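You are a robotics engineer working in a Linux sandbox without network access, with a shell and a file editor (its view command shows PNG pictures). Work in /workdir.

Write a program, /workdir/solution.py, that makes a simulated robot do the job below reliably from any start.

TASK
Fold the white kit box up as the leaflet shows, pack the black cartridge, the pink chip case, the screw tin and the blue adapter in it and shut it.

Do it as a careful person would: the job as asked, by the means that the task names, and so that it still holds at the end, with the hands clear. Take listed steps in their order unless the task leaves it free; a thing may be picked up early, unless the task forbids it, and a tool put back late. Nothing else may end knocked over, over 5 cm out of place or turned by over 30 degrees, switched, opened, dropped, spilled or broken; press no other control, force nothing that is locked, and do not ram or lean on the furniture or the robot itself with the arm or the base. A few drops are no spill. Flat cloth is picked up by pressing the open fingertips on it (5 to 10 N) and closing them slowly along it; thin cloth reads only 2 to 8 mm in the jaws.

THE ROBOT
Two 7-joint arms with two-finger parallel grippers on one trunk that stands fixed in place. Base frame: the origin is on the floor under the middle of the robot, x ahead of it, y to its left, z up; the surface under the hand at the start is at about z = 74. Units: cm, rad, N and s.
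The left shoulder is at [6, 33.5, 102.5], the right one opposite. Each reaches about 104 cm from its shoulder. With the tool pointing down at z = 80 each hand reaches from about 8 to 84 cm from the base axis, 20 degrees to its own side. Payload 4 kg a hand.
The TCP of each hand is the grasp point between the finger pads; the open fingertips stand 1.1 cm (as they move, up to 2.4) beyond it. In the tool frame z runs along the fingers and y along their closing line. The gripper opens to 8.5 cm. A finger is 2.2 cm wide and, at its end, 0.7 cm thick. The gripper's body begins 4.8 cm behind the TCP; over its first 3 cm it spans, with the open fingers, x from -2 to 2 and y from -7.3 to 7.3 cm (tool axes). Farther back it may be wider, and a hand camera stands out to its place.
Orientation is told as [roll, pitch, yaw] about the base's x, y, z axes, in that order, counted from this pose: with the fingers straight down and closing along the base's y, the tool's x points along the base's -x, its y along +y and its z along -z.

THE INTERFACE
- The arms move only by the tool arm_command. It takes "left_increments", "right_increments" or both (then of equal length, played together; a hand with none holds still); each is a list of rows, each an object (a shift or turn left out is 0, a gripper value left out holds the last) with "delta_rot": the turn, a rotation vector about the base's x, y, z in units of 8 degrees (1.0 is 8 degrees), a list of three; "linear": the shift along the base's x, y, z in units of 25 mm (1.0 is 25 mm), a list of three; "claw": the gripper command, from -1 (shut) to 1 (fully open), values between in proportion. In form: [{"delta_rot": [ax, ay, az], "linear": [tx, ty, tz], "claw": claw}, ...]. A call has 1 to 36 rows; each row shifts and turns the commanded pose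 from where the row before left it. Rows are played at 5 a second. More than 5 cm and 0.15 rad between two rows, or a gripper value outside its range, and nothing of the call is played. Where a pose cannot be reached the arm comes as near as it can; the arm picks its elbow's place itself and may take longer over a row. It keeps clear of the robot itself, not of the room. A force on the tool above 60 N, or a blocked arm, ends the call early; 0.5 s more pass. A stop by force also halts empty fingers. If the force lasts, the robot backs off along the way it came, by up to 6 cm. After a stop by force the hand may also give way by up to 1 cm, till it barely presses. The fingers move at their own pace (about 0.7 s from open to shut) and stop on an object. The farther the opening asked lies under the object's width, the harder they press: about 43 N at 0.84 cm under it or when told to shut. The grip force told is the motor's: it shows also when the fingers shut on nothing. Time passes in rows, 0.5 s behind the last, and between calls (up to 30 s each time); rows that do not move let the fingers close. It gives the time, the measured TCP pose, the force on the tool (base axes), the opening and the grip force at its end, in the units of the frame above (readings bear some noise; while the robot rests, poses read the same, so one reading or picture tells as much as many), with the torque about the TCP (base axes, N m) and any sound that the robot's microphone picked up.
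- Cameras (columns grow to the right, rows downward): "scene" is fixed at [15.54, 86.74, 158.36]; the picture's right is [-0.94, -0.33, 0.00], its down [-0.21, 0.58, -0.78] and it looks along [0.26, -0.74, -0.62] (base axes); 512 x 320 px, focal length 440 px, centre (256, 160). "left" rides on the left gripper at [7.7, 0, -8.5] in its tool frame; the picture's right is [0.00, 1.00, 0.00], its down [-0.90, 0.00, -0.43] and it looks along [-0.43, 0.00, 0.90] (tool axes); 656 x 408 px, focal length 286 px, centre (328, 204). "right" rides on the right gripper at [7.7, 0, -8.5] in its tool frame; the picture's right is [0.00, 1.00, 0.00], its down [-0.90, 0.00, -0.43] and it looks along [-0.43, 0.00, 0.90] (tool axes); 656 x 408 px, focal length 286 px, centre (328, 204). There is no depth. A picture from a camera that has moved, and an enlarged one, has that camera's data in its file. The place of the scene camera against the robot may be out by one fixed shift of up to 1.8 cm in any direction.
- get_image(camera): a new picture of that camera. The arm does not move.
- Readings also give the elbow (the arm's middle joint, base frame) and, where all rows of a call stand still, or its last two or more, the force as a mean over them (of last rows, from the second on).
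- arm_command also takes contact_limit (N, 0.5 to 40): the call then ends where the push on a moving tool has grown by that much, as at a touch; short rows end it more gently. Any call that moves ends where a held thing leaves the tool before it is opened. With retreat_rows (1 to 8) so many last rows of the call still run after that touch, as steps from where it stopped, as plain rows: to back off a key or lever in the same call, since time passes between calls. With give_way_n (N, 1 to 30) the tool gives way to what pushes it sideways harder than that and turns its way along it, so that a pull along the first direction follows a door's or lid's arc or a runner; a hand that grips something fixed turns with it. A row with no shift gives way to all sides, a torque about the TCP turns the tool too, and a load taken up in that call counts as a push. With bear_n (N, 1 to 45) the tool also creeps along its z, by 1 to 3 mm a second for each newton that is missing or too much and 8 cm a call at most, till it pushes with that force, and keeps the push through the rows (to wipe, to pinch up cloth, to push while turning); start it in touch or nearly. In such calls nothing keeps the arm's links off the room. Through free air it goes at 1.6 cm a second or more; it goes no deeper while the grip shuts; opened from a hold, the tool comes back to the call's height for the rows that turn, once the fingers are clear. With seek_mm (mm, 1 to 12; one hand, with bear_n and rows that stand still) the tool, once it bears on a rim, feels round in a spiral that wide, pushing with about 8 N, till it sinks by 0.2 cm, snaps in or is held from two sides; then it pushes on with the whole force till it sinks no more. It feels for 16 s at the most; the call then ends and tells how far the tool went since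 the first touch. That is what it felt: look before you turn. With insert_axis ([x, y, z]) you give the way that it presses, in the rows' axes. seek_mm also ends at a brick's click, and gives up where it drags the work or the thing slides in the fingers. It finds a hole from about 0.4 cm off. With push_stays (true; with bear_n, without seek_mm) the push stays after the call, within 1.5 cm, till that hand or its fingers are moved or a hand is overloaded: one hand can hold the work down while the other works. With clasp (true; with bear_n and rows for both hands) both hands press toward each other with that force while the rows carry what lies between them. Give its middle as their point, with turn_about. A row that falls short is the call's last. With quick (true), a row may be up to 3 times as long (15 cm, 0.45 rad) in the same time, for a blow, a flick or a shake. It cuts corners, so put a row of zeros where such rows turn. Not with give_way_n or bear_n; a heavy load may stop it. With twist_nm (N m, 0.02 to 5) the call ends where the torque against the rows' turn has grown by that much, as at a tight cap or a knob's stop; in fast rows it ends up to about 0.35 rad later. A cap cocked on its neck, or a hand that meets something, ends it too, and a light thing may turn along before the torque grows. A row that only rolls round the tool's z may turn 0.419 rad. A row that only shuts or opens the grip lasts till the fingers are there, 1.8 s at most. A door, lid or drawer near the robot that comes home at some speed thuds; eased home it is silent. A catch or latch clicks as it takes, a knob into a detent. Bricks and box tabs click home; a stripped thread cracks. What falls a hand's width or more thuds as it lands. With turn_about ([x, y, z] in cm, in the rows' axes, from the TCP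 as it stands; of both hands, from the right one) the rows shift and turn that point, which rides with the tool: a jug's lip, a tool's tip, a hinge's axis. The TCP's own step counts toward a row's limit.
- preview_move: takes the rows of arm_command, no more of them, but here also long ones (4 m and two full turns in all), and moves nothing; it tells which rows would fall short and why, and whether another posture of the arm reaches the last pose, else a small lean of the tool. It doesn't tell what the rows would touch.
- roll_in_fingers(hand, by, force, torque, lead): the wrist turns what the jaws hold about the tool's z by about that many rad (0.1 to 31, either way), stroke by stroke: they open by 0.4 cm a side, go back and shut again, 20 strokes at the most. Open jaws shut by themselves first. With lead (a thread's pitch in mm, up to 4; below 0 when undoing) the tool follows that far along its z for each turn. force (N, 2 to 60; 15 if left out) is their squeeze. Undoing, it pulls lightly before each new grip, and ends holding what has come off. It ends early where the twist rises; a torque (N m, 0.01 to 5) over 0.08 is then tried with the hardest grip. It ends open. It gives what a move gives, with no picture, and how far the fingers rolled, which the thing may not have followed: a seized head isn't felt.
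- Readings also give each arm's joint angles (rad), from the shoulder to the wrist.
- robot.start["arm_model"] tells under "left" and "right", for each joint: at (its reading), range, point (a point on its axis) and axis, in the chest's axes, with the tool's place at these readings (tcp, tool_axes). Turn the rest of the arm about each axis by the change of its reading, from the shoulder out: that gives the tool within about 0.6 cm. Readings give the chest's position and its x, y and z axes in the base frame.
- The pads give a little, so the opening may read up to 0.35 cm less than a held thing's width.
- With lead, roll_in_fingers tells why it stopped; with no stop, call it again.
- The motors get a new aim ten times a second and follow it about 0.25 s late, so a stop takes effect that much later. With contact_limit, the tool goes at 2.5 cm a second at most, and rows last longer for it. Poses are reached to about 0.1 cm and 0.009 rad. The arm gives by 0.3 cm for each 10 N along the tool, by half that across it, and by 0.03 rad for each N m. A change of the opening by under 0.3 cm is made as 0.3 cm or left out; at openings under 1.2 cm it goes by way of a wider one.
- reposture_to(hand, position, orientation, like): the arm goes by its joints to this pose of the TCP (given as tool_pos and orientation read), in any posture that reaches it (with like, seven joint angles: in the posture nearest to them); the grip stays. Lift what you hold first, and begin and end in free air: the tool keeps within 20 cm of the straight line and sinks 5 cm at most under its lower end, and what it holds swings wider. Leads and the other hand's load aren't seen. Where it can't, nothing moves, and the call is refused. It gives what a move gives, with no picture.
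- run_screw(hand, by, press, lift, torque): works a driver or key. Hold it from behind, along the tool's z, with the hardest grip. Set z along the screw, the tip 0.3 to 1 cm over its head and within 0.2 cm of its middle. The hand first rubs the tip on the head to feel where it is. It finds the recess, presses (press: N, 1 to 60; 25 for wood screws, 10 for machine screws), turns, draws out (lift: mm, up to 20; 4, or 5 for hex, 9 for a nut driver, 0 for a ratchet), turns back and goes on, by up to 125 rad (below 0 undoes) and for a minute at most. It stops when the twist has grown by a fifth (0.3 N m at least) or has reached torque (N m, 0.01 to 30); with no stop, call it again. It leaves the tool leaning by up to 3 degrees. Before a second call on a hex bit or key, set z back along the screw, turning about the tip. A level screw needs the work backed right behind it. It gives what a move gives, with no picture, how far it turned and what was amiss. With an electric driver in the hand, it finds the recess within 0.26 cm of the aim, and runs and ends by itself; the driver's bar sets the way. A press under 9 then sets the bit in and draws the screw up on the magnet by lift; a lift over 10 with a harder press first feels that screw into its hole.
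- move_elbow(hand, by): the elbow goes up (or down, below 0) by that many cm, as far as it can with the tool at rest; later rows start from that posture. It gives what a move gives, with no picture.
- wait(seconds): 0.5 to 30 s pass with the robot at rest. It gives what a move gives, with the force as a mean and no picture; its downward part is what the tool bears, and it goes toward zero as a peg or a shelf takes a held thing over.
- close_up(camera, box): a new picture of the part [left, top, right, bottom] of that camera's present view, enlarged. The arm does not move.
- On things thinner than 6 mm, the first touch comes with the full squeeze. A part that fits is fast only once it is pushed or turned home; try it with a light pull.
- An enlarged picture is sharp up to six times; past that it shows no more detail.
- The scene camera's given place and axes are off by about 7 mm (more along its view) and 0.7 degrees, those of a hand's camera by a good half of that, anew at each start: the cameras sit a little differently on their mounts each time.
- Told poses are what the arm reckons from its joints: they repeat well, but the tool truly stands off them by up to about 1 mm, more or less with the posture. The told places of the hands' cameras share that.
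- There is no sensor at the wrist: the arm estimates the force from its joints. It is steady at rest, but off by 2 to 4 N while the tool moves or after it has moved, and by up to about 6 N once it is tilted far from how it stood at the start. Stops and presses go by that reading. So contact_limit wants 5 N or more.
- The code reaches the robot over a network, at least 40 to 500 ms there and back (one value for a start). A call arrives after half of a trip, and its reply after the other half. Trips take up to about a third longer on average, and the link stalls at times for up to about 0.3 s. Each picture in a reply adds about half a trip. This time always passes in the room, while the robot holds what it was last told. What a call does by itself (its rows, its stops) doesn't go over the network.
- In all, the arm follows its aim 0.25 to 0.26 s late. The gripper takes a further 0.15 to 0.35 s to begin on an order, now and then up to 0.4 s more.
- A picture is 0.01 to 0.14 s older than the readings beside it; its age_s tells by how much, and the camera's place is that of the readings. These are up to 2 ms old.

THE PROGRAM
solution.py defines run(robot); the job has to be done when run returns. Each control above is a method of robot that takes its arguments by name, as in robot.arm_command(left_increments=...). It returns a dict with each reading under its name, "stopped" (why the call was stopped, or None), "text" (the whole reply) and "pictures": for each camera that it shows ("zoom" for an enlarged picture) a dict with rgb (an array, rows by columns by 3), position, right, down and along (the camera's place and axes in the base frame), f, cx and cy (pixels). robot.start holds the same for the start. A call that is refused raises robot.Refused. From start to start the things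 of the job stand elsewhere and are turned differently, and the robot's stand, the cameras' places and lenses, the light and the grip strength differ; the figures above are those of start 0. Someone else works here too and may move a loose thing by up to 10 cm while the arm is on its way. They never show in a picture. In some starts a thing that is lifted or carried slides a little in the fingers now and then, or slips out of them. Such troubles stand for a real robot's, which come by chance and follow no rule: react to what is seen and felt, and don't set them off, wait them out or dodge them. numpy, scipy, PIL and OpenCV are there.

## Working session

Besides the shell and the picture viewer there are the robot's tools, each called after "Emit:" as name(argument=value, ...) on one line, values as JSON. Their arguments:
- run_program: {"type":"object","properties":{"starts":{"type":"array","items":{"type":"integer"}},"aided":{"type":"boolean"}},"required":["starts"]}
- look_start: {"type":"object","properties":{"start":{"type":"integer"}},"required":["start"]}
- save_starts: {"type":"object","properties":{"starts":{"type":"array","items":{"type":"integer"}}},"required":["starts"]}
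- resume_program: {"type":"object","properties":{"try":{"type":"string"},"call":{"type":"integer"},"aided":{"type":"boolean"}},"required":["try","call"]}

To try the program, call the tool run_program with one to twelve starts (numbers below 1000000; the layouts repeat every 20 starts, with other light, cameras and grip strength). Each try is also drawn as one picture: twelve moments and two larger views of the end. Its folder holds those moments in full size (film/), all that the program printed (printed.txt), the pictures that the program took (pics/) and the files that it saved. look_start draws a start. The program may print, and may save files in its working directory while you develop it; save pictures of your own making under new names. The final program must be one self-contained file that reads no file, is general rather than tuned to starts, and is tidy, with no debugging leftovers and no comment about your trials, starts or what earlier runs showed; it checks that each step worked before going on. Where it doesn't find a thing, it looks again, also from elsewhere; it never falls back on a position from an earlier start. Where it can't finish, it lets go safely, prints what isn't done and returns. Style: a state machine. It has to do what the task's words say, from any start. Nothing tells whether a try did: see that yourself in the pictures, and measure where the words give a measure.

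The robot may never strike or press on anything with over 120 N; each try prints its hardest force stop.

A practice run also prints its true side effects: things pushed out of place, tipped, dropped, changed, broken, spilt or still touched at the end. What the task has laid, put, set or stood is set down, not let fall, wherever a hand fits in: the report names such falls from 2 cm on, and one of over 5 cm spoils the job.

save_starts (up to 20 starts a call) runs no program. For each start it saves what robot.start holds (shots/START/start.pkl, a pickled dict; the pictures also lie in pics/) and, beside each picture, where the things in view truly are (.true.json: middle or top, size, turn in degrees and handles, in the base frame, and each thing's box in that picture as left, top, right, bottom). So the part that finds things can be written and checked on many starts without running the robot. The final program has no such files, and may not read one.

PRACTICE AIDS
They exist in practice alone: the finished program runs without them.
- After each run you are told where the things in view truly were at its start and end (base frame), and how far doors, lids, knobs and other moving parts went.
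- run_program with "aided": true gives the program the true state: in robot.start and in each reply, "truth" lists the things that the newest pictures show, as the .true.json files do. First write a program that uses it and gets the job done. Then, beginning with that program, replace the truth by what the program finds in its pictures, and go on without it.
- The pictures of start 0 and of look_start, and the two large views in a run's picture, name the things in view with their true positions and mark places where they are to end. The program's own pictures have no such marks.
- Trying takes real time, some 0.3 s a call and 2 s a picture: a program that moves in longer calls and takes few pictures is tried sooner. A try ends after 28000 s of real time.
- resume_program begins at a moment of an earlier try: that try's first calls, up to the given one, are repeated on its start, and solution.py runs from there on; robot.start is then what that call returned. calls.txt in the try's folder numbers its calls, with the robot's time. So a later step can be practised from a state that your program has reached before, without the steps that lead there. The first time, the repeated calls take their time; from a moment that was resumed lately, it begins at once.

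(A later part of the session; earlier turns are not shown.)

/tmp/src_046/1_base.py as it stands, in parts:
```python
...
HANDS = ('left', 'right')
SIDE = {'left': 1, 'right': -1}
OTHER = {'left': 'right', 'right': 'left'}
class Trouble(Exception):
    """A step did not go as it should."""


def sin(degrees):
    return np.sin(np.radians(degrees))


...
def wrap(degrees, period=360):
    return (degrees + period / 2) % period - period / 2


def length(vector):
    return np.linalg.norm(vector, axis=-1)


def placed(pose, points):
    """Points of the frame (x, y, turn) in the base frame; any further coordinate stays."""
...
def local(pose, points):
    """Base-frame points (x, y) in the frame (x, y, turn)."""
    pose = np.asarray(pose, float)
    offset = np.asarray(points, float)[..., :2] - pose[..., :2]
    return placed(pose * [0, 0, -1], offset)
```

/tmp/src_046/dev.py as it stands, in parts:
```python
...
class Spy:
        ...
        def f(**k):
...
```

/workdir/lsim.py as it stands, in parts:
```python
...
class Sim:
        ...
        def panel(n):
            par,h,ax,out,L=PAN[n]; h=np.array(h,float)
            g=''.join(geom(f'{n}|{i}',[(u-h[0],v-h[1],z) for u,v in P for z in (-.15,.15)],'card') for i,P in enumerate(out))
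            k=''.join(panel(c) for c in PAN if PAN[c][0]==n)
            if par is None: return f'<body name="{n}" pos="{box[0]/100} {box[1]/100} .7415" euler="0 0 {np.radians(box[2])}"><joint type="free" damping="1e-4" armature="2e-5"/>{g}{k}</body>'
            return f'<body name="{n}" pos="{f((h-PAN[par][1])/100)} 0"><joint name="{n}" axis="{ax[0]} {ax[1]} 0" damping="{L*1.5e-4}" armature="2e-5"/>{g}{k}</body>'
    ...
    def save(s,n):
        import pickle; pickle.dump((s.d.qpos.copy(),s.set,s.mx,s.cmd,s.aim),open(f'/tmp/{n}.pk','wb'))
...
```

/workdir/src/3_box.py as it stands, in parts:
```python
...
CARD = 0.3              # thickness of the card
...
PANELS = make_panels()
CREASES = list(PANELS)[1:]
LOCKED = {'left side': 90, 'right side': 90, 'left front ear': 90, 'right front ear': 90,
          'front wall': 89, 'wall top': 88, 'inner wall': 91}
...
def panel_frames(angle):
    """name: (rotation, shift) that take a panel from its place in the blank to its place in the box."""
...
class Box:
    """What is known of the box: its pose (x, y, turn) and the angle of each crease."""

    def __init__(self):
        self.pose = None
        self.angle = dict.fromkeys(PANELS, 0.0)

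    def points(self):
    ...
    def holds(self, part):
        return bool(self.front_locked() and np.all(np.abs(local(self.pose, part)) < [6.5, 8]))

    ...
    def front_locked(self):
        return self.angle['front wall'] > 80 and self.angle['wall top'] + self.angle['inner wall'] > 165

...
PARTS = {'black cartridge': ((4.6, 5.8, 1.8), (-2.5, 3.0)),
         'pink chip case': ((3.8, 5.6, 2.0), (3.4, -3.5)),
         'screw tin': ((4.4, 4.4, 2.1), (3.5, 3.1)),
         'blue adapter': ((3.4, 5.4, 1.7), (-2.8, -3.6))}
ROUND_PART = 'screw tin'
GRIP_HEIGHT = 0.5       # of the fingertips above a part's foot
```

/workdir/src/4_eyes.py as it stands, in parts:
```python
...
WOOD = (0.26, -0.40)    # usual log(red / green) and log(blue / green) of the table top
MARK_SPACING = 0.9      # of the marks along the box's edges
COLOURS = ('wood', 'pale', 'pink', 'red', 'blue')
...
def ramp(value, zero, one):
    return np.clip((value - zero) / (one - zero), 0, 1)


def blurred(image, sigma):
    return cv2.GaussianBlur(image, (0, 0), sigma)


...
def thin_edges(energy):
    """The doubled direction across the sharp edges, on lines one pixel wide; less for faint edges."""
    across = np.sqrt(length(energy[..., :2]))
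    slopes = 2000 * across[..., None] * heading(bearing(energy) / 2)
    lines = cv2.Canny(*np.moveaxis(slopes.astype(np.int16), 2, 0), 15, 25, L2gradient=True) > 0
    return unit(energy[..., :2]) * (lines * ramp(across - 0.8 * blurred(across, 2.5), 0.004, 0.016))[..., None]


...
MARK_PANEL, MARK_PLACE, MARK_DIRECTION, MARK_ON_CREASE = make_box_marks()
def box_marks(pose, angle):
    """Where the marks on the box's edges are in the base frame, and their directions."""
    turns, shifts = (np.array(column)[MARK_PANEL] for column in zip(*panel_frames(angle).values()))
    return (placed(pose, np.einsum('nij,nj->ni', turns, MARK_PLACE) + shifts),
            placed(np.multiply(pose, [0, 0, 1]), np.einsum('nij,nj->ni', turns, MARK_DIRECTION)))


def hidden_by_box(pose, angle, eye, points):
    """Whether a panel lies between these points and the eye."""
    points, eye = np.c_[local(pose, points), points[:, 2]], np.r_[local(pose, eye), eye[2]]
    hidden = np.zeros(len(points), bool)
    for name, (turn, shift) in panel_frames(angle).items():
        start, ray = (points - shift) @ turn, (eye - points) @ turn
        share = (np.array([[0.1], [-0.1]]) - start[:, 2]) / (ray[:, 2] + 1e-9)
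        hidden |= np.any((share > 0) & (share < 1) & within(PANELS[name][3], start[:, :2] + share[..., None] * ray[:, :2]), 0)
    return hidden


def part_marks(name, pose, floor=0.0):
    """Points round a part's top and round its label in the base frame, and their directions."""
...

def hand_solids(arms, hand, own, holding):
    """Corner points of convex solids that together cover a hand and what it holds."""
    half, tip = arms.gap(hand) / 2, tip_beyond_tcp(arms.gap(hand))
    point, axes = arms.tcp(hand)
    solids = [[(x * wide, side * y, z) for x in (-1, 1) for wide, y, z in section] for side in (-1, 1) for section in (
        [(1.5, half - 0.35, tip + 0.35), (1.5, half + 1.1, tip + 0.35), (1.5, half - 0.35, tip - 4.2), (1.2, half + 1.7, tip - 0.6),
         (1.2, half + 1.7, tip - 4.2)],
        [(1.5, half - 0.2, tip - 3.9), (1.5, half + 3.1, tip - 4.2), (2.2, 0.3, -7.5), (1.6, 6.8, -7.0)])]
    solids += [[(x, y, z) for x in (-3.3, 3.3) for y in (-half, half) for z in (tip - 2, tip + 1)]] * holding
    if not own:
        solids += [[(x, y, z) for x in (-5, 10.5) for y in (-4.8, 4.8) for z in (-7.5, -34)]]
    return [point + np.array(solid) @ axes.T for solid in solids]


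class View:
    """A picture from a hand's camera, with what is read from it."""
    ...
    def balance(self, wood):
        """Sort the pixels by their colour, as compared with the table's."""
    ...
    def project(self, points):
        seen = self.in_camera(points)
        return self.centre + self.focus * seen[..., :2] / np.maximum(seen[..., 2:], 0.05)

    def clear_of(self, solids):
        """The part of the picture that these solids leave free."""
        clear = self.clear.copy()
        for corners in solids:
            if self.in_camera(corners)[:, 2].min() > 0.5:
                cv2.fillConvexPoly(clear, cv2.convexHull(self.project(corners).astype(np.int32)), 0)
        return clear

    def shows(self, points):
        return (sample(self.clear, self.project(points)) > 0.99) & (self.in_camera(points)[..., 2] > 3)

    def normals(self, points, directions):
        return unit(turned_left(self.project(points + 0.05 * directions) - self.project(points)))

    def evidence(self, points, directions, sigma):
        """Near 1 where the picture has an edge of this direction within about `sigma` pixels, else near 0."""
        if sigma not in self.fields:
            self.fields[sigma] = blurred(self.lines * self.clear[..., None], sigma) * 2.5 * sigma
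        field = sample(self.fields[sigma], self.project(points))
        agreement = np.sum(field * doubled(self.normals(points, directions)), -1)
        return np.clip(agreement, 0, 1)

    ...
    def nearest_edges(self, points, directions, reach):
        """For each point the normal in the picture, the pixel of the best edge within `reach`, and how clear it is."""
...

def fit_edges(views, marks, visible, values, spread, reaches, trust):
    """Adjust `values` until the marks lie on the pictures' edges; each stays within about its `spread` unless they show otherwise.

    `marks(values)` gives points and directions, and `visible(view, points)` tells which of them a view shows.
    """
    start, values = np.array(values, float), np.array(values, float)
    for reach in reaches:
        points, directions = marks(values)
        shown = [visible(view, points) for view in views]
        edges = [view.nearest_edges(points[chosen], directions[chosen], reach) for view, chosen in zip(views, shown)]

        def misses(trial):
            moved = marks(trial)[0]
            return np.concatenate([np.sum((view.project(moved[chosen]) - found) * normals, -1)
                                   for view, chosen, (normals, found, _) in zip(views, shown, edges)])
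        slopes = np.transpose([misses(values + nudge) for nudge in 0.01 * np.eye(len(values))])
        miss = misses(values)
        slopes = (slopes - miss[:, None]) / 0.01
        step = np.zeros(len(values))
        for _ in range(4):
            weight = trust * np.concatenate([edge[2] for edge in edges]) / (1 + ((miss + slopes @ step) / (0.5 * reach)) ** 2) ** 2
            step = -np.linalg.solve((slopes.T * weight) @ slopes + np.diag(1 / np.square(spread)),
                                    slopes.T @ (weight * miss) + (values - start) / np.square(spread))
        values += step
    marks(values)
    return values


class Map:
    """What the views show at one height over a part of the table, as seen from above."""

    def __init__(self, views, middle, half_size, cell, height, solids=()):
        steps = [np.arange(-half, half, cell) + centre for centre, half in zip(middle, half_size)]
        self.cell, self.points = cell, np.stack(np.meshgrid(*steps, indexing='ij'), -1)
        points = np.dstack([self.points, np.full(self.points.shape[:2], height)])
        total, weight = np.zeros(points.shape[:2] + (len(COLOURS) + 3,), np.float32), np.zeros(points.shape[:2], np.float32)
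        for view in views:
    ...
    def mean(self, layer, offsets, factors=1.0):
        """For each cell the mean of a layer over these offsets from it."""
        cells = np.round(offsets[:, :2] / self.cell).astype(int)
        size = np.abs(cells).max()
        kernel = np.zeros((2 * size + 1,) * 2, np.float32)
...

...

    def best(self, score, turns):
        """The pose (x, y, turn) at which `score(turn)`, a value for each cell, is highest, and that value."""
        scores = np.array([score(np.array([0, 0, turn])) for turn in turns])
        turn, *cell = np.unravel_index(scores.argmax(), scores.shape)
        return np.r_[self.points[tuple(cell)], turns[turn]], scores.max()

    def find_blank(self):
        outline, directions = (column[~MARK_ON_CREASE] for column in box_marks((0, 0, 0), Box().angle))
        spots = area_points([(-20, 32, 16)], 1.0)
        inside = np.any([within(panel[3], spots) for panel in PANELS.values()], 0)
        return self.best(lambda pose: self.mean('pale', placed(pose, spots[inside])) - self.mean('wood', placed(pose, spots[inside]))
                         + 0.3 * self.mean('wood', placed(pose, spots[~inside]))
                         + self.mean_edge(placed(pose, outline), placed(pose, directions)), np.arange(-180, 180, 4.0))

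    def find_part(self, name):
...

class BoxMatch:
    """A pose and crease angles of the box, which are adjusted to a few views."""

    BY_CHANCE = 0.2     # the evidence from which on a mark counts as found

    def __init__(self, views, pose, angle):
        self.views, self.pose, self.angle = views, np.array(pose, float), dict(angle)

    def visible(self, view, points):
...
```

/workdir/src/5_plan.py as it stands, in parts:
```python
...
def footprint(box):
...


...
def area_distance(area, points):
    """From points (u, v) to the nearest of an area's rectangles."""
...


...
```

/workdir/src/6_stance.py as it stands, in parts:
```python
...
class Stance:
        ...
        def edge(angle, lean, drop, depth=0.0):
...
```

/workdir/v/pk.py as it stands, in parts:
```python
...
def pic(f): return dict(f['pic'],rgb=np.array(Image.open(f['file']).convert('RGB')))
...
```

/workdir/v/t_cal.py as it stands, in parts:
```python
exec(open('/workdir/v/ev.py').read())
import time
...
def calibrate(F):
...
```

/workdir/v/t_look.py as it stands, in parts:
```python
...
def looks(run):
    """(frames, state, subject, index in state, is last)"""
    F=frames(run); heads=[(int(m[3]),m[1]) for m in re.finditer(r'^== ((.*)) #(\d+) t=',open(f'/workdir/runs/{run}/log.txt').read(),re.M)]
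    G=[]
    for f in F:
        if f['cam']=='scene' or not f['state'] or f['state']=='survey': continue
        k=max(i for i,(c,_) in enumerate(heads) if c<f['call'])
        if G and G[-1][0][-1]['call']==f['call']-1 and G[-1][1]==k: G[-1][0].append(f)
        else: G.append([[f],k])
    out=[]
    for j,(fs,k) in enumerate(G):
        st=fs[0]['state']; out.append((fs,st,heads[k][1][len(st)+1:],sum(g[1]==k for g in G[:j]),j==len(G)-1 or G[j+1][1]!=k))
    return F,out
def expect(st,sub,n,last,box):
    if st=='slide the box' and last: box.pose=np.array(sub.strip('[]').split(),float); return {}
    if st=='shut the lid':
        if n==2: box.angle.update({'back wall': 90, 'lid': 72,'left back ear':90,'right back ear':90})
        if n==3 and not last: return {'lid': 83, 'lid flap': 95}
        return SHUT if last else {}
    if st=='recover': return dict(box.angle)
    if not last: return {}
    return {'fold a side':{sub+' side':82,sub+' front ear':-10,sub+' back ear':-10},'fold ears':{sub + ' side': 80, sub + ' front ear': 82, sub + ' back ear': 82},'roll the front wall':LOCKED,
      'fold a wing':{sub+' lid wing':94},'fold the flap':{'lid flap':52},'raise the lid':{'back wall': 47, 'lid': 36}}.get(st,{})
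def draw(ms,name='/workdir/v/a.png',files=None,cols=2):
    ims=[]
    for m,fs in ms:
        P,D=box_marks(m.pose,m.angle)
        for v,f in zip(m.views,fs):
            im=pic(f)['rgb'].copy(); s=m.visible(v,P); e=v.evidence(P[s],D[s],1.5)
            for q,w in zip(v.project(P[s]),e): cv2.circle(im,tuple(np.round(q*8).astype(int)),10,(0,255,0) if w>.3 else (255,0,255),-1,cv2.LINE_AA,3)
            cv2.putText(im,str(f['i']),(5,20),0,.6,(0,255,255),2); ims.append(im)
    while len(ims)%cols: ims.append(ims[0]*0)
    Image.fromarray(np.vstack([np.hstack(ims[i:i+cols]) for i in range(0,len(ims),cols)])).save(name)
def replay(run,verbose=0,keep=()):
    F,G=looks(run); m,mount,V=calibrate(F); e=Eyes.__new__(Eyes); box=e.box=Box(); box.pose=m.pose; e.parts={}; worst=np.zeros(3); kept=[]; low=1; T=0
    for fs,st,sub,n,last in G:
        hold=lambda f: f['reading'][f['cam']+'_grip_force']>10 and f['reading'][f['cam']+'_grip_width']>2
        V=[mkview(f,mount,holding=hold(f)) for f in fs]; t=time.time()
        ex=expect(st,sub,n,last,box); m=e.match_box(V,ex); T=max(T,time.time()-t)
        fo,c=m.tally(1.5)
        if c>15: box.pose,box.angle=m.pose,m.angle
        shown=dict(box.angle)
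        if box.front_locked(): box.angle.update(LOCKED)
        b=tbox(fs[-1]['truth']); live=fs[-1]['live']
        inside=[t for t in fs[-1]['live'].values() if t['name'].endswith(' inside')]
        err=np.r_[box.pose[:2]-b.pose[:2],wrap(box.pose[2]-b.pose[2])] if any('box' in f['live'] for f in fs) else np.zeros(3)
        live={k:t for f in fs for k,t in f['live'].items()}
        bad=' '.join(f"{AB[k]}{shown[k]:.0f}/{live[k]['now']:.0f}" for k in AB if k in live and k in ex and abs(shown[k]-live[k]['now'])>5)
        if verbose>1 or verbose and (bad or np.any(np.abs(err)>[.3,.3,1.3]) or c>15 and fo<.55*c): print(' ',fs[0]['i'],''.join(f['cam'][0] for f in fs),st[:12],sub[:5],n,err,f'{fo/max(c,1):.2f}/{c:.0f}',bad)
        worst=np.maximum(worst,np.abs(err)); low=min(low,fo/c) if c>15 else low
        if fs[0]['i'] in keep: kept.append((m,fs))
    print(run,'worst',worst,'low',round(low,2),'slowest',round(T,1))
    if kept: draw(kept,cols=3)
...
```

View /workdir/v/a.png

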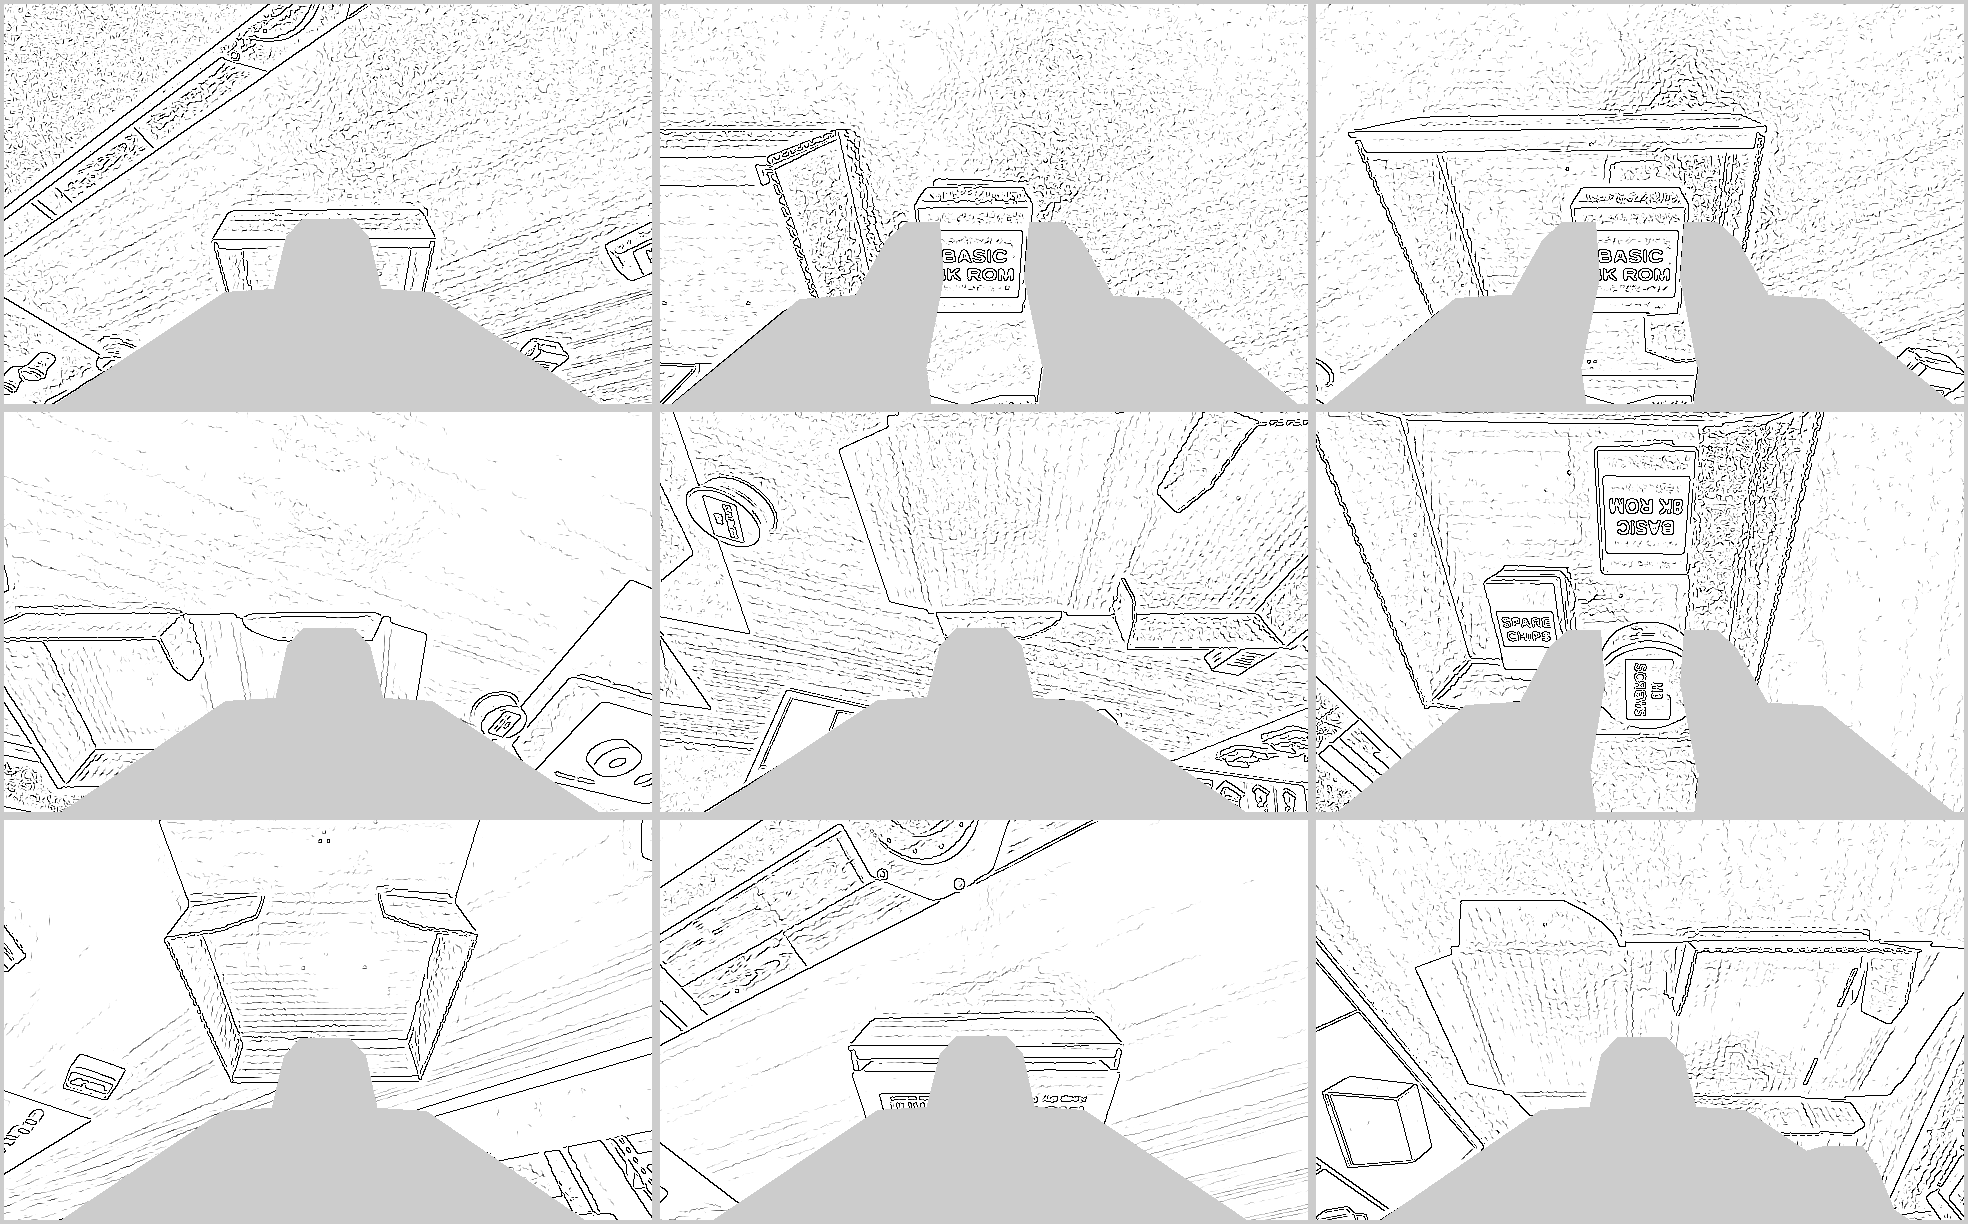

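```bash
cd /workdir && sed -i 's/blurred(across, 2.5), 0.004, 0.016)/blurred(across, 2.5), 0.006, 0.02)/' src/4_eyes.py && sed -i "s/c>15 and fo<.55\*c/c>15 and fo<.4*c/; s/    if st=='recover': return dict(box.angle)/    if st=='recover': return {}/; s/return {'lid': 83, 'lid flap': 95}/box.angle['lid flap']=95; return {'lid': 83}/; s/        return SHUT if last else {}/        if last: box.angle.update(SHUT); return {k:SHUT[k] for k in ('back wall','lid')}\n        return {}/" v/t_look.py && (python3 v/t_look.py 1 10,1,5,8 > /tmp/a.txt 2>&1 &  python3 v/t_look.py 1 14,9,11,7 > /tmp/b.txt 2>&1; wait); cat /tmp/a.txt /tmp/b.txt
```

```text
  64 lr fold the fla None 2 [-0.38  0.12  0.18] 0.62/177 fp45/52
  75 l pack a part pink  0 [ 0.06 -0.3   0.37] 0.70/27 
  76 l pack a part pink  1 [ 0.06 -0.3   0.37] 0.00/0 
  77 l pack a part pink  2 [0.04 0.32 0.39] 0.42/36 
  92 l shut the lid None 1 [-0.33  0.15  0.25] 0.52/79 
051_start10 worst [0.38 0.32 0.58] low 0.42 slowest 5.5
  56 r fold a wing right 1 [ 0.   -0.36  0.  ] 0.80/17 
051_start1 worst [0.3  0.36 0.75] low 0.53 slowest 5.3
051_start5 worst [0.21 0.19 0.7 ] low 0.41 slowest 5.6
  66 r pack a part black 2 [-0.08 -0.37 -0.11] 0.46/36 
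051_start8 worst [0.15 0.37 0.73] low 0.46 slowest 5.5
  39 lr roll the fro None 2 [ 0.23 -0.08  0.39] 0.72/262 fl96/90 I87/96
  76 l pack a part black 2 [ 0.19 -0.32 -1.47] 0.64/50 
051_start14 worst [0.27 0.32 1.47] low 0.46 slowest 5.9
051_start9 worst [0.25 0.25 0.58] low 0.41 slowest 5.1
051_start11 worst [0.22 0.17 0.93] low 0.48 slowest 5.3
  41 lr slide the bo [ 47. 0 [ -6.01  20.49 -56.01] 0.02/214 
  43 lr recover [ 47. 0 [-1.25  2.78  1.38] 0.21/303 
  45 lr slide the bo [  55 0 [-0.39  1.33 -1.52] 0.17/212 
  72 lr fold the fla None 2 [ 0.2   0.16 -0.81] 0.61/176 fp45/51
051_start7 worst [ 6.01 20.49 56.01] low 0.02 slowest 5.5
```

```bash
cd /workdir && python3 - <<'E'
p='/workdir/src/4_eyes.py'; s=open(p).read()
a=s.index("def fit_edges("); b=s.index("class Map:")
s=s[:a]+s[b:s.index("class BoxMatch:")]
s=s.replace('''    def best(self, score, turns):
        """The pose (x, y, turn) at which `score(turn)`, a value for each cell, is highest, and that value."""
        scores = np.array([score(np.array([0, 0, turn])) for turn in turns])
        turn, *cell = np.unravel_index(scores.argmax(), scores.shape)
        return np.r_[self.points[tuple(cell)], turns[turn]], scores.max()
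''','''    def best(self, score, turns):
        """The three poses (x, y, turn), well apart, at which `score(turn)` is highest, each with its score."""
        scores = np.array([score(np.array([0, 0, turn])) for turn in turns])
        peaks, found = scores.max(0), []
        for _ in range(3):
            cell = np.unravel_index(peaks.argmax(), peaks.shape)
            found.append((np.r_[self.points[cell], turns[scores[:, cell[0], cell[1]].argmax()]], peaks[cell]))
            peaks[length(self.points - self.points[cell]) < 3] = 0
        return found
''')
s=s.replace("np.arange(-180, 180, 4.0))\n","np.arange(-180, 180, 4.0))[0]\n")
s+='''class Match:
    """The marks on a thing's edges, as they are placed by some values that are adjusted to a few views."""

    def __init__(self, views, box):
        self.views, self.box = views, box

    def marks(self):
        return box_marks(self.box.pose, self.box.angle)

    def visible(self, view, points, chosen=True):
        shown = chosen & view.shows(points)
        shown[shown] = ~hidden_by_box(self.box, view.eye, points[shown])
        return shown

    def tally(self, sigma=1.5):
        """How many marks are found on the pictures' edges, and how many should be."""
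        points, directions = self.marks()
        found = count = 0.0
        for view in self.views:
            shown = self.visible(view, points)
            shares = view.shares(points[shown], directions[shown])
            found += shares @ view.evidence(points[shown], directions[shown], sigma)
            count += shares.sum()
        return found, count

    def quality(self):
        found, count = self.tally()
        return found / max(count, 1)

    def fit(self, adopt, values, spread, reaches=(3, 2, 1.5, 1.2), trust=0.05):
        """Have `adopt` take over the values that put the marks on the edges; each may change by about its `spread`."""
        start, values = np.array(values, float), np.array(values, float)
        for reach in reaches:
            points, directions = self.marks()
            shown = [self.visible(view, points) for view in self.views]
            edges = [view.nearest_edges(points[chosen], directions[chosen], reach) for view, chosen in zip(self.views, shown)]

            def misses(trial):
                adopt(trial)
                moved = self.marks()[0]
                return np.concatenate([np.sum((view.project(moved[chosen]) - found) * normals, -1)
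                                       for view, chosen, (normals, found, _) in zip(self.views, shown, edges)])
            miss, step = misses(values), np.zeros(len(values))
            slopes = np.transpose([misses(values + nudge) - miss for nudge in 0.01 * np.eye(len(values))]) / 0.01
            for _ in range(4):
                weight = trust * np.concatenate([edge[2] for edge in edges]) / (1 + (2 * (miss + slopes @ step) / reach) ** 2) ** 2
                step = -np.linalg.solve((slopes.T * weight) @ slopes + np.diag(1 / np.square(spread)),
                                        slopes.T @ (weight * miss) + (values - start) / np.square(spread))
            values = values + step
            adopt(values)


class BoxMatch(Match):
    BY_CHANCE = 0.2     # the evidence from which on a mark speaks for a match

    def __init__(self, views, pose, angle):
        super().__init__(views, Box(pose, angle))

    def visible(self, view, points):
        bent = np.abs([self.box.angle[name] for name in PANELS])[MARK_PANEL] > 25
        return super().visible(view, points, bent | ~MARK_ON_CREASE)

    def score(self, sigma=1.5):
        found, count = self.tally(sigma)
        return found - self.BY_CHANCE * count

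    def search_pose(self, shift=1.5, turn=6.0, count=11, sigma=3):
        """Try shifts and turns up to these sizes about the middle of what is in view."""
        points, directions = self.marks()
        shown = [np.flatnonzero(self.visible(view, points))[::3] for view in self.views]
        if sum(map(len, shown)):
            middle = np.r_[points[np.concatenate(shown), :2].mean(0), 0]
            shares = np.stack(np.meshgrid(*[np.linspace(-1, 1, count)] * 3), -1).reshape(count, -1, 1, 3)
            steps = shares * [shift, shift, turn]
            scores = [sum(view.evidence(placed(group + middle, points[chosen] - middle),
                                        placed(group * [0, 0, 1], directions[chosen]), sigma).sum(1)
                          for view, chosen in zip(self.views, shown)) for group in steps]
            step = steps.reshape(-1, 3)[np.argmax(scores * (1 - 0.05 * length(shares[:, :, 0])))]
            self.box.pose = placed(step + middle, self.box.pose - middle) + [0, 0, step[2]]

    def search_crease(self, name):
        angle, scores = self.box.angle, []
        trials = np.r_[angle[name], np.arange(-30 * ('ear' in name), 112, 1.5 if name in ('back wall', 'lid') else 3.5)]
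        for angle[name] in trials:
            scores.append(self.score(2) - 2 * ramp(abs(angle[name] - trials[0]), 0, 30))
        angle[name] = trials[np.argmax(scores)]

    def refine(self, creases=()):
        def adopt(values):
            self.box.pose = values[:3]
            self.box.angle.update(zip(creases, values[3:]))
        self.fit(adopt, np.r_[self.box.pose, [self.box.angle[name] for name in creases]], [0.25, 0.25, 0.8] + [3] * len(creases))

    def calibrate(self, mounts):
        """Adjust the pose together with the way the cameras sit on the hands."""
        def adopt(values):
            self.box.pose = values[:3]
            mounts['left'][:], mounts['right'][:] = values[3:].reshape(2, 6)
        self.fit(adopt, np.r_[self.box.pose, mounts['left'], mounts['right']], [1, 1, 3] + [0.3] * 12,
                 (6, 5, 4, 3, 2, 1.5, 1.2, 1), trust=0.3)


class PartMatch(Match):
    def __init__(self, views, box, name, pose, floor):
        super().__init__(views, box)
        self.name, self.pose, self.floor = name, pose, floor

    def marks(self):
        return part_marks(self.name, self.pose, self.floor)

    def refine(self):
        def adopt(values):
            self.pose = values
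        self.fit(adopt, self.pose, [0.3, 0.3, 8], (5, 3, 2, 1.5), trust=0.3)
        return self


class Table:
    """Where the table ends, and where it is covered by things that are not the job's."""

    def __init__(self):
        self.front = self.map = self.covered = None
        self.things = np.zeros((0, 3))

    def note(self, views, box, parts):
        if self.front is None:
            self.front = placed(box.pose, box.points())[:, 0].min()
        self.map = Map(views, *WORKPLACE, 0.5, 0.0, box_solids(box))
        points, layers = self.map.points, self.map.layers
        ours = area_distance(footprint(box), local(box.pose, points)) < 1
        for part in parts.values():
            ours |= length(points - part[:2]) < 5
        self.covered = (blurred(layers['wood'], 1.5) < 0.4) & (points[..., 0] > self.front) & ~ours
        inner = cv2.erode(self.covered.astype(np.uint8), np.ones((5, 5))) > 0
        standing = points[inner & (layers['busy'] > 0.4)][::2]
        self.things = np.c_[standing, np.full(len(standing), 5.0)]

    def taken(self, points):
        cells = np.round((points[..., :2] - self.map.points[0, 0]) / self.map.cell).astype(int)
        return self.covered[tuple(np.moveaxis(np.clip(cells, 0, np.subtract(self.covered.shape, 1)), -1, 0))]


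class Eyes:
    """Keeps the box and the parts where the hands' cameras show them."""

    # x, y (toward the hand's own side), azimuth and lean of the poses from which the table is surveyed
    SURVEY = ((36, 20, 180, 0), (60, 16, 180, -5), (48, 22, 90, 0), (56, 20, 0, -10))
    LOST = 0.3          # a match of less quality is none

    def __init__(self, robot, arms, box):
        self.robot, self.arms, self.box = robot, arms, box
        self.mounts = {hand: np.zeros(6) for hand in HANDS}
        self.wood = dict.fromkeys(HANDS, WOOD)
        self.parts, self.in_sight, self.table = {}, set(), Table()
        self.surveys = 0

    def views(self, hands=HANDS):
        views = []
        for hand in hands:
            view = View(hand, self.robot.get_image(camera=hand)['pictures'][hand], self.mounts[hand], self.wood[hand])
            view.clear = view.clear_of(hand_solids(self.arms, hand, True) + hand_solids(self.arms, OTHER[hand], False))
            views.append(view)
        return views

    def survey(self):
        """Look over the whole table, each time from somewhat other places."""
        aside, views = (0, 12, -6)[self.surveys % 3], []
        self.surveys += 1
        for x, y, azimuth, lean in self.SURVEY:
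            self.arms.travel({hand: (x, SIDE[hand] * (y + aside), 24, SIDE[hand] * azimuth, lean, 0) for hand in HANDS}, 24, 0)
            views += self.views()
        if self.box.pose is None:
            self.find_blank(views)
        else:
            self.find_box(views)
        self.in_sight = set()
        for name in PARTS:
            self.follow_part(views, name, WORKPLACE)
        self.table.note(views, self.box, self.parts)

    def find_blank(self, views):
        for hand in HANDS:
            own = [view for view in views if view.hand == hand]
            tints = np.concatenate([view.tint[(view.clear > 0) & (view.light > -0.6)][::20] for view in own])
            for radius in (0.3, 0.2, 0.12, 0.08):
                self.wood[hand] = np.median(tints[length(tints - self.wood[hand]) < radius], 0)
            for view in own:
                view.balance(self.wood[hand])
        match = BoxMatch(views, Map(views, *WORKPLACE, 0.6, CARD).find_blank()[0], self.box.angle)
        match.search_pose()
        match.calibrate(self.mounts)
        self.adopt(match)

    def find_box(self, views):
        match = BoxMatch(views, self.box.pose, self.box.angle)
        match.search_pose(13, 45, 31, sigma=5)
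        match.search_pose()
        match.refine()
        for name in CREASES:
            if not (self.box.front_locked() and name in LOCKED):
                match.search_crease(name)
        match.refine(CREASES)
        self.adopt(match)

    def follow_box(self, views, expected):
        """Take the best of three guesses: all is as expected, or nearly so, or the creases are still as they were."""
        box, creases = self.box, [name for name in CREASES if name in expected]
        guesses = [({**box.angle, **expected}, moved) for moved in (False, True)] + [(box.angle, True)] * bool(expected)
        matches = []
        for angle, moved in guesses:
            match = BoxMatch(views, box.pose, angle)
            if moved:
                match.search_pose()
            match.refine(creases)
            for name in creases * moved:
                match.search_crease(name)
            match.refine(creases)
            matches.append((match.score() - 3 * moved, match))
        best = max(matches, key=lambda pair: pair[0])[1]
        if expected or best.tally()[1] > 25:
            self.adopt(best)

    def adopt(self, match):
        if match.quality() < self.LOST:
            raise Lost('the box is not seen where it should be')
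        self.move_box(match.box.pose)
        self.box.angle = {**match.box.angle, **(LOCKED if match.box.front_locked() else {})}

    def move_box(self, pose):
        """What lies in the box moves with it."""
        for name, part in self.parts.items():
            if self.box.holds(part):
                self.parts[name] = np.r_[placed(pose, local(self.box.pose, part)), part[2] + pose[2] - self.box.pose[2]]
        self.box.pose = pose

    def find_part(self, views, name, region, floor=0.0):
        """The pose of a part that is seen in this region (middle, half size), or None."""
        scene = Map(views, *region, 0.2, floor + PARTS[name][0][2], box_solids(self.box))
        others = [self.parts[other][:2] for other in self.in_sight - {name}]
        matches = [(score, PartMatch(views, self.box, name, pose, floor).refine()) for pose, score in scene.find_part(name)
                   if score > 0.1 and all(length(pose[:2] - other) > 3 for other in others)]
        ranked = [(np.sqrt(score) * match.quality(), match.pose) for score, match in matches]
        merit, pose = max(ranked, key=lambda pair: pair[0], default=(0, None))
        self.merit = [round(r[0], 2) for r in ranked]
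        return pose if merit > 0.2 else None

    def follow_part(self, views, name, region=None):
        """Look for a part at its last place; if it has gone from there, in the region or round about."""
        last, pose = self.parts.get(name), None
        if last is not None:
            match = PartMatch(views, self.box, name, last, CARD * self.box.holds(last))
            points = match.marks()[0]
            near = [view for view in views if match.visible(view, points).mean() > 0.6 and view.overlooks(last)]
            if not near:
                return
            pose = self.find_part(near, name, (last[:2], (5, 5)), match.floor)
        if pose is None:
            pose = self.find_part(views, name, region or (last[:2], (16, 16)))
        if pose is not None:
            self.parts[name] = pose
            self.in_sight.add(name)
        elif region:
            self.parts.pop(name, None)

    def look(self, expected=None, but=None):
        """Bring the box and the parts `but` one up to date; `expected` holds the angles of creases that were worked on."""
        views = self.views()
        self.follow_box(views, expected or {})
        self.in_sight = set()
        for name in PARTS:
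            if name in self.parts and name != but:
                self.follow_part(views, name)

    def held_offset(self, hand, name):
        """How far the middle of a held part seems to be from its place between the fingers."""
        tip = self.arms.tip(hand)
        pose = self.find_part(self.views([hand]), name, (tip[:2], (5, 5)), tip[2] - GRIP_HEIGHT)
        return 0.0 if pose is None else length(pose[:2] - tip[:2])
'''
s=s.replace('''def hidden_by_box(pose, angle, eye, points):
    """Whether a panel lies between these points and the eye."""
    points, eye = np.c_[local(pose, points), points[:, 2]], np.r_[local(pose, eye), eye[2]]
    hidden = np.zeros(len(points), bool)
    for name, (turn, shift) in panel_frames(angle).items():''','''def box_solids(box):
    """The corners of those panels that stand up."""
    corners = [placed(box.pose, np.array(PANELS[name][3]) @ turn[:, :2].T + shift) for name, (turn, shift) in panel_frames(box.angle).items()]
    return [panel for panel in corners if panel[:, 2].max() > 2]


def hidden_by_box(box, eye, points):
    """Whether a panel lies between these points and the eye."""
    points, eye = np.c_[local(box.pose, points), points[:, 2]], np.r_[local(box.pose, eye), eye[2]]
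    hidden = np.zeros(len(points), bool)
    for name, (turn, shift) in panel_frames(box.angle).items():''')
s=s.replace('''def hand_solids(arms, hand, own, holding):
    """Corner points of convex solids that together cover a hand and what it holds."""''','''def hand_solids(arms, hand, own):
    """Corner points of convex solids that together cover a hand, as its `own` camera or the other one sees it."""''')
s=s.replace("    solids += [[(x, y, z) for x in (-3.3, 3.3) for y in (-half, half) for z in (tip - 2, tip + 1)]] * holding\n","")
s=s.replace('''    def normals(self''','''    def overlooks(self, place):
        """Whether this place on the table is seen from near by and well from above."""
        return length(place[:2] - self.eye[:2]) < min(1.3 * self.eye[2], 35)

    def normals(self''')
s=s.replace("MARK_SPACING = 0.9","WORKPLACE = (57, 0), (45, 58)   # middle and half size of the part of the table that is searched\nMARK_SPACING = 0.9")
open(p,'w').write(s)
p='/workdir/src/3_box.py'; s=open(p).read()
s=s.replace('''    def __init__(self):
        self.pose = None
        self.angle = dict.fromkeys(PANELS, 0.0)
''','''    def __init__(self, pose=None, angle=()):
        self.pose = pose
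        self.angle = {**dict.fromkeys(PANELS, 0.0), **dict(angle)}
''')
open(p,'w').write(s)
p='/workdir/src/1_base.py'; s=open(p).read()
s=s.replace('''    """A step did not go as it should."""
''','''    """A step did not go as it should."""


class Lost(Trouble):
    """Something is not seen where it should be, and has to be searched for."""
''')
open(p,'w').write(s)
E
cat > v/t_eyes.py <<'E'
exec(open('/workdir/v/ev.py').read())
import time,re
src=open('/workdir/v/t_look.py').read(); exec(src[src.index('AB = '):src.index('def draw')])
class R:
    def get_image(s,camera): return {'pictures':{camera:pic(s.q[camera])}}
class A(FakeArms):
    def __init__(s,r): s.r=r
    def travel(s,*a): s.r.q={f['cam']:f for f in s.todo[:2]}; s.reading=s.todo[0]['reading']; s.todo=s.todo[2:]
class E(Eyes):
    def views(s,hands=HANDS): return super().views([h for h in hands if h in s.robot.q])
    def find_part(s,views,name,region,floor=0.):
        p=super().find_part(views,name,region,floor); s.log.setdefault(name,[]).append(s.merit); return p
def perr(e,T,n):
    if n not in e.parts: return 'none'
    d=e.parts[n]-[*T[n]['centre'][:2],T[n]['yaw']+90]; return np.r_[length(d[:2]),0 if n==ROUND_PART else wrap(d[2],180)]
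def start(run):
    F,G=looks(run); r=R(); a=A(r); e=E(r,a,Box()); e.log={}; a.todo=[f for f in F if f['state']=='survey' and f['cam']!='scene'][:8]; T=a.todo[-1]['truth']
    t=time.time(); e.survey(); return F,G,r,a,e,T,time.time()-t
def tablepic(e):
    t=e.table; im=np.dstack([t.map.layers['wood']*255]*3).astype(np.uint8); im[t.covered]=(0,90,160)
    for p in t.things: im[tuple(np.round((p[:2]-t.map.points[0,0])/.5).astype(int))]=(255,0,0)
    for p in e.parts.values(): cv2.circle(im,tuple(np.round((p[:2]-t.map.points[0,0])/.5).astype(int)[::-1]),4,(0,255,0),-1)
    return cv2.resize(im[::-1,::-1],None,fx=2,fy=2,interpolation=cv2.INTER_NEAREST)
if sys.argv[1]=='survey':
    ims=[]
    for d in sorted(glob.glob('/workdir/runs/'+sys.argv[2])):
        F,G,r,a,e,T,t=start(d.split('/')[-1]); print(d[-7:],np.round(e.wood['left'],2),*[f"{n[:4]} {perr(e,T,n)} {np.array(e.log[n][0])}" for n in PARTS],round(t)); ims.append(tablepic(e))
    while len(ims)%4: ims.append(ims[0]*0)
    Image.fromarray(np.vstack([np.hstack(ims[i:i+4]) for i in range(0,len(ims),4)])).save('/workdir/v/a.png')
E
python3 v/t_eyes.py survey '051_*'
```

```text
_start1 [ 0.3  -0.38] blac [0.16 0.48] [0.62] pink [ 0.1  -0.53] [0.62] scre [0.11 0.  ] [0.55 0.29 0.21] blue [ 0.22 -0.76] [0.46] 7
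start10 [ 0.34 -0.42] blac [ 0.13 -0.31] [0.66] pink [ 0.18 -0.21] [0.72] scre [0.12 0.  ] [0.62 0.28 0.26] blue [0.17 0.27] [0.55] 7
start11 [ 0.28 -0.41] blac [0.12 0.84] [0.62] pink [0.1  0.45] [0.59] scre [0.17 0.  ] [0.23 0.37] blue [0.12 0.22] [0.5] 7
start14 [ 0.28 -0.42] blac [ 0.21 -0.49] [0.64] pink [0.26 0.1 ] [0.66] scre [0.13 0.  ] [0.75 0.25] blue [ 0.2  -0.87] [0.52] 8
_start5 [ 0.28 -0.42] blac [0.08 0.57] [0.61] pink [0.05 0.6 ] [0.59] scre [0.18 0.  ] [0.57 0.28] blue [0.24 0.52] [0.53 0.1 ] 7
_start7 [ 0.31 -0.42] blac [0.13 0.53] [0.52] pink [ 0.26 -0.84] [0.62] scre [0.16 0.  ] [0.61 0.34 0.22] blue [0.17 0.4 ] [0.62] 7
_start8 [ 0.32 -0.42] blac [ 0.   -0.13] [0.62 0.07] pink [ 0.02 -0.19] [0.67] scre [0.04 0.  ] [0.63 0.25] blue [ 0.12 -0.83] [0.57 0.04] 8
_start9 [ 0.27 -0.4 ] blac [0.09 0.08] [0.64] pink [0.11 0.21] [0.71] scre [0.06 0.  ] [0.66 0.18 0.24] blue [0.1  0.85] [0.55] 7
```

View /workdir/v/a.png

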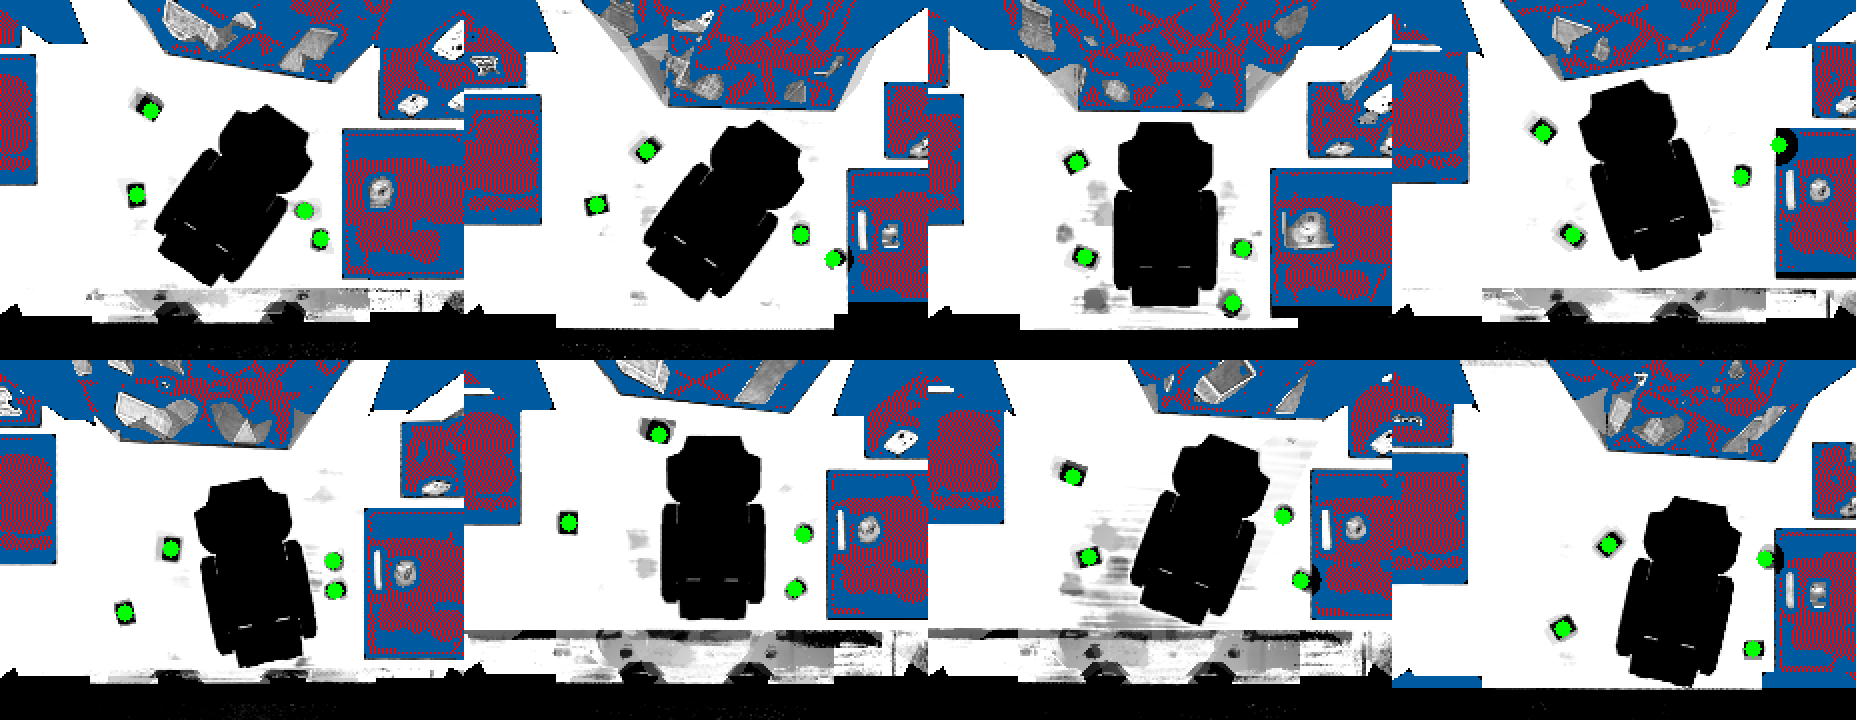

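```bash
cd /workdir && cat > v/t_tin.py <<'E'
import sys; sys.argv=['','x']; exec(open('/workdir/v/t_eyes.py').read())
rows=[]
class E(E):
    def find_part(s,views,name,region,floor=0.):
        if name==ROUND_PART: s.V=views
        return super().find_part(views,name,region,floor)
for run in ['051_start11','051_start7','051_start1','051_start10','046_start3','046_start4','046_start12']:
    F,G,r,a,e,T,t=start(run); sc=Map(e.V,*WORKPLACE,0.2,2.1); row=[]; o=''
    fs=[f for f in F if f['state']=='survey' and f['cam']!='scene'][:8]
    for p,s in sc.find_part(ROUND_PART):
        m=PartMatch(e.V,e.box,ROUND_PART,p,0).refine(); o+=f" {p[:2].round()} {s:.2f} q{m.quality():.2f} |"
        P=m.marks()[0]; vs=sorted([(length(v.eye-P[0]),i) for i,v in enumerate(e.V) if v.shows(P).mean()>.8])[:3]
        for k in range(3):
            if k>=len(vs): row.append(np.zeros((150,150,3),np.uint8)); continue
            v=e.V[vs[k][1]]; c=v.project(P).mean(0); im=cv2.getRectSubPix(pic(fs[vs[k][1]])['rgb'],(60,60),tuple(map(float,c))); row.append(cv2.resize(im,(150,150),interpolation=cv2.INTER_CUBIC))
    print(run,o); rows.append(np.hstack(row))
Image.fromarray(np.vstack(rows)).save('/workdir/v/a.png')
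print({n:(t['size'],t['foot_top_z']) for n,t in T.items() if n not in PANELS and n not in PARTS})
E
python3 v/t_tin.py
```

```text
051_start11  [37. 18.] 0.53 q0.36 | [ 40. -22.] 0.45 q0.34 | [ 26. -19.] 0.40 q0.59 |
051_start7  [ 58. -27.] 0.75 q0.71 | [ 45. -26.] 0.49 q0.49 | [ 78. -47.] 0.30 q0.40 |
051_start1  [ 49. -18.] 0.78 q0.63 | [ 42. -22.] 0.46 q0.44 | [ 97. -16.] 0.31 q0.37 |
051_start10  [ 37. -35.] 0.68 q0.76 | [ 44. -27.] 0.50 q0.40 | [95. 56.] 0.37 q0.43 |
046_start3  [ 62. -18.] 0.78 q0.78 | [46. 19.] 0.44 q0.49 | [ 39. -22.] 0.44 q0.45 |
046_start4  [64. 24.] 0.23 q0.51 | [85. 57.] 0.19 q0.31 | [56. 55.] 0.18 q0.09 |
046_start12  [ 65. -29.] 0.76 q0.53 | [61. 11.] 0.56 q0.47 | [ 63. -14.] 0.36 q0.36 |Traceback (most recent call last):
  File "/workdir/v/t_tin.py", line 18, in <module>
    print({n:(t['size'],t['foot_top_z']) for n,t in T.items() if n not in PANELS and n not in PARTS})
                        ~^^^^^^^^^^^^^^
KeyError: 'foot_top_z'
```

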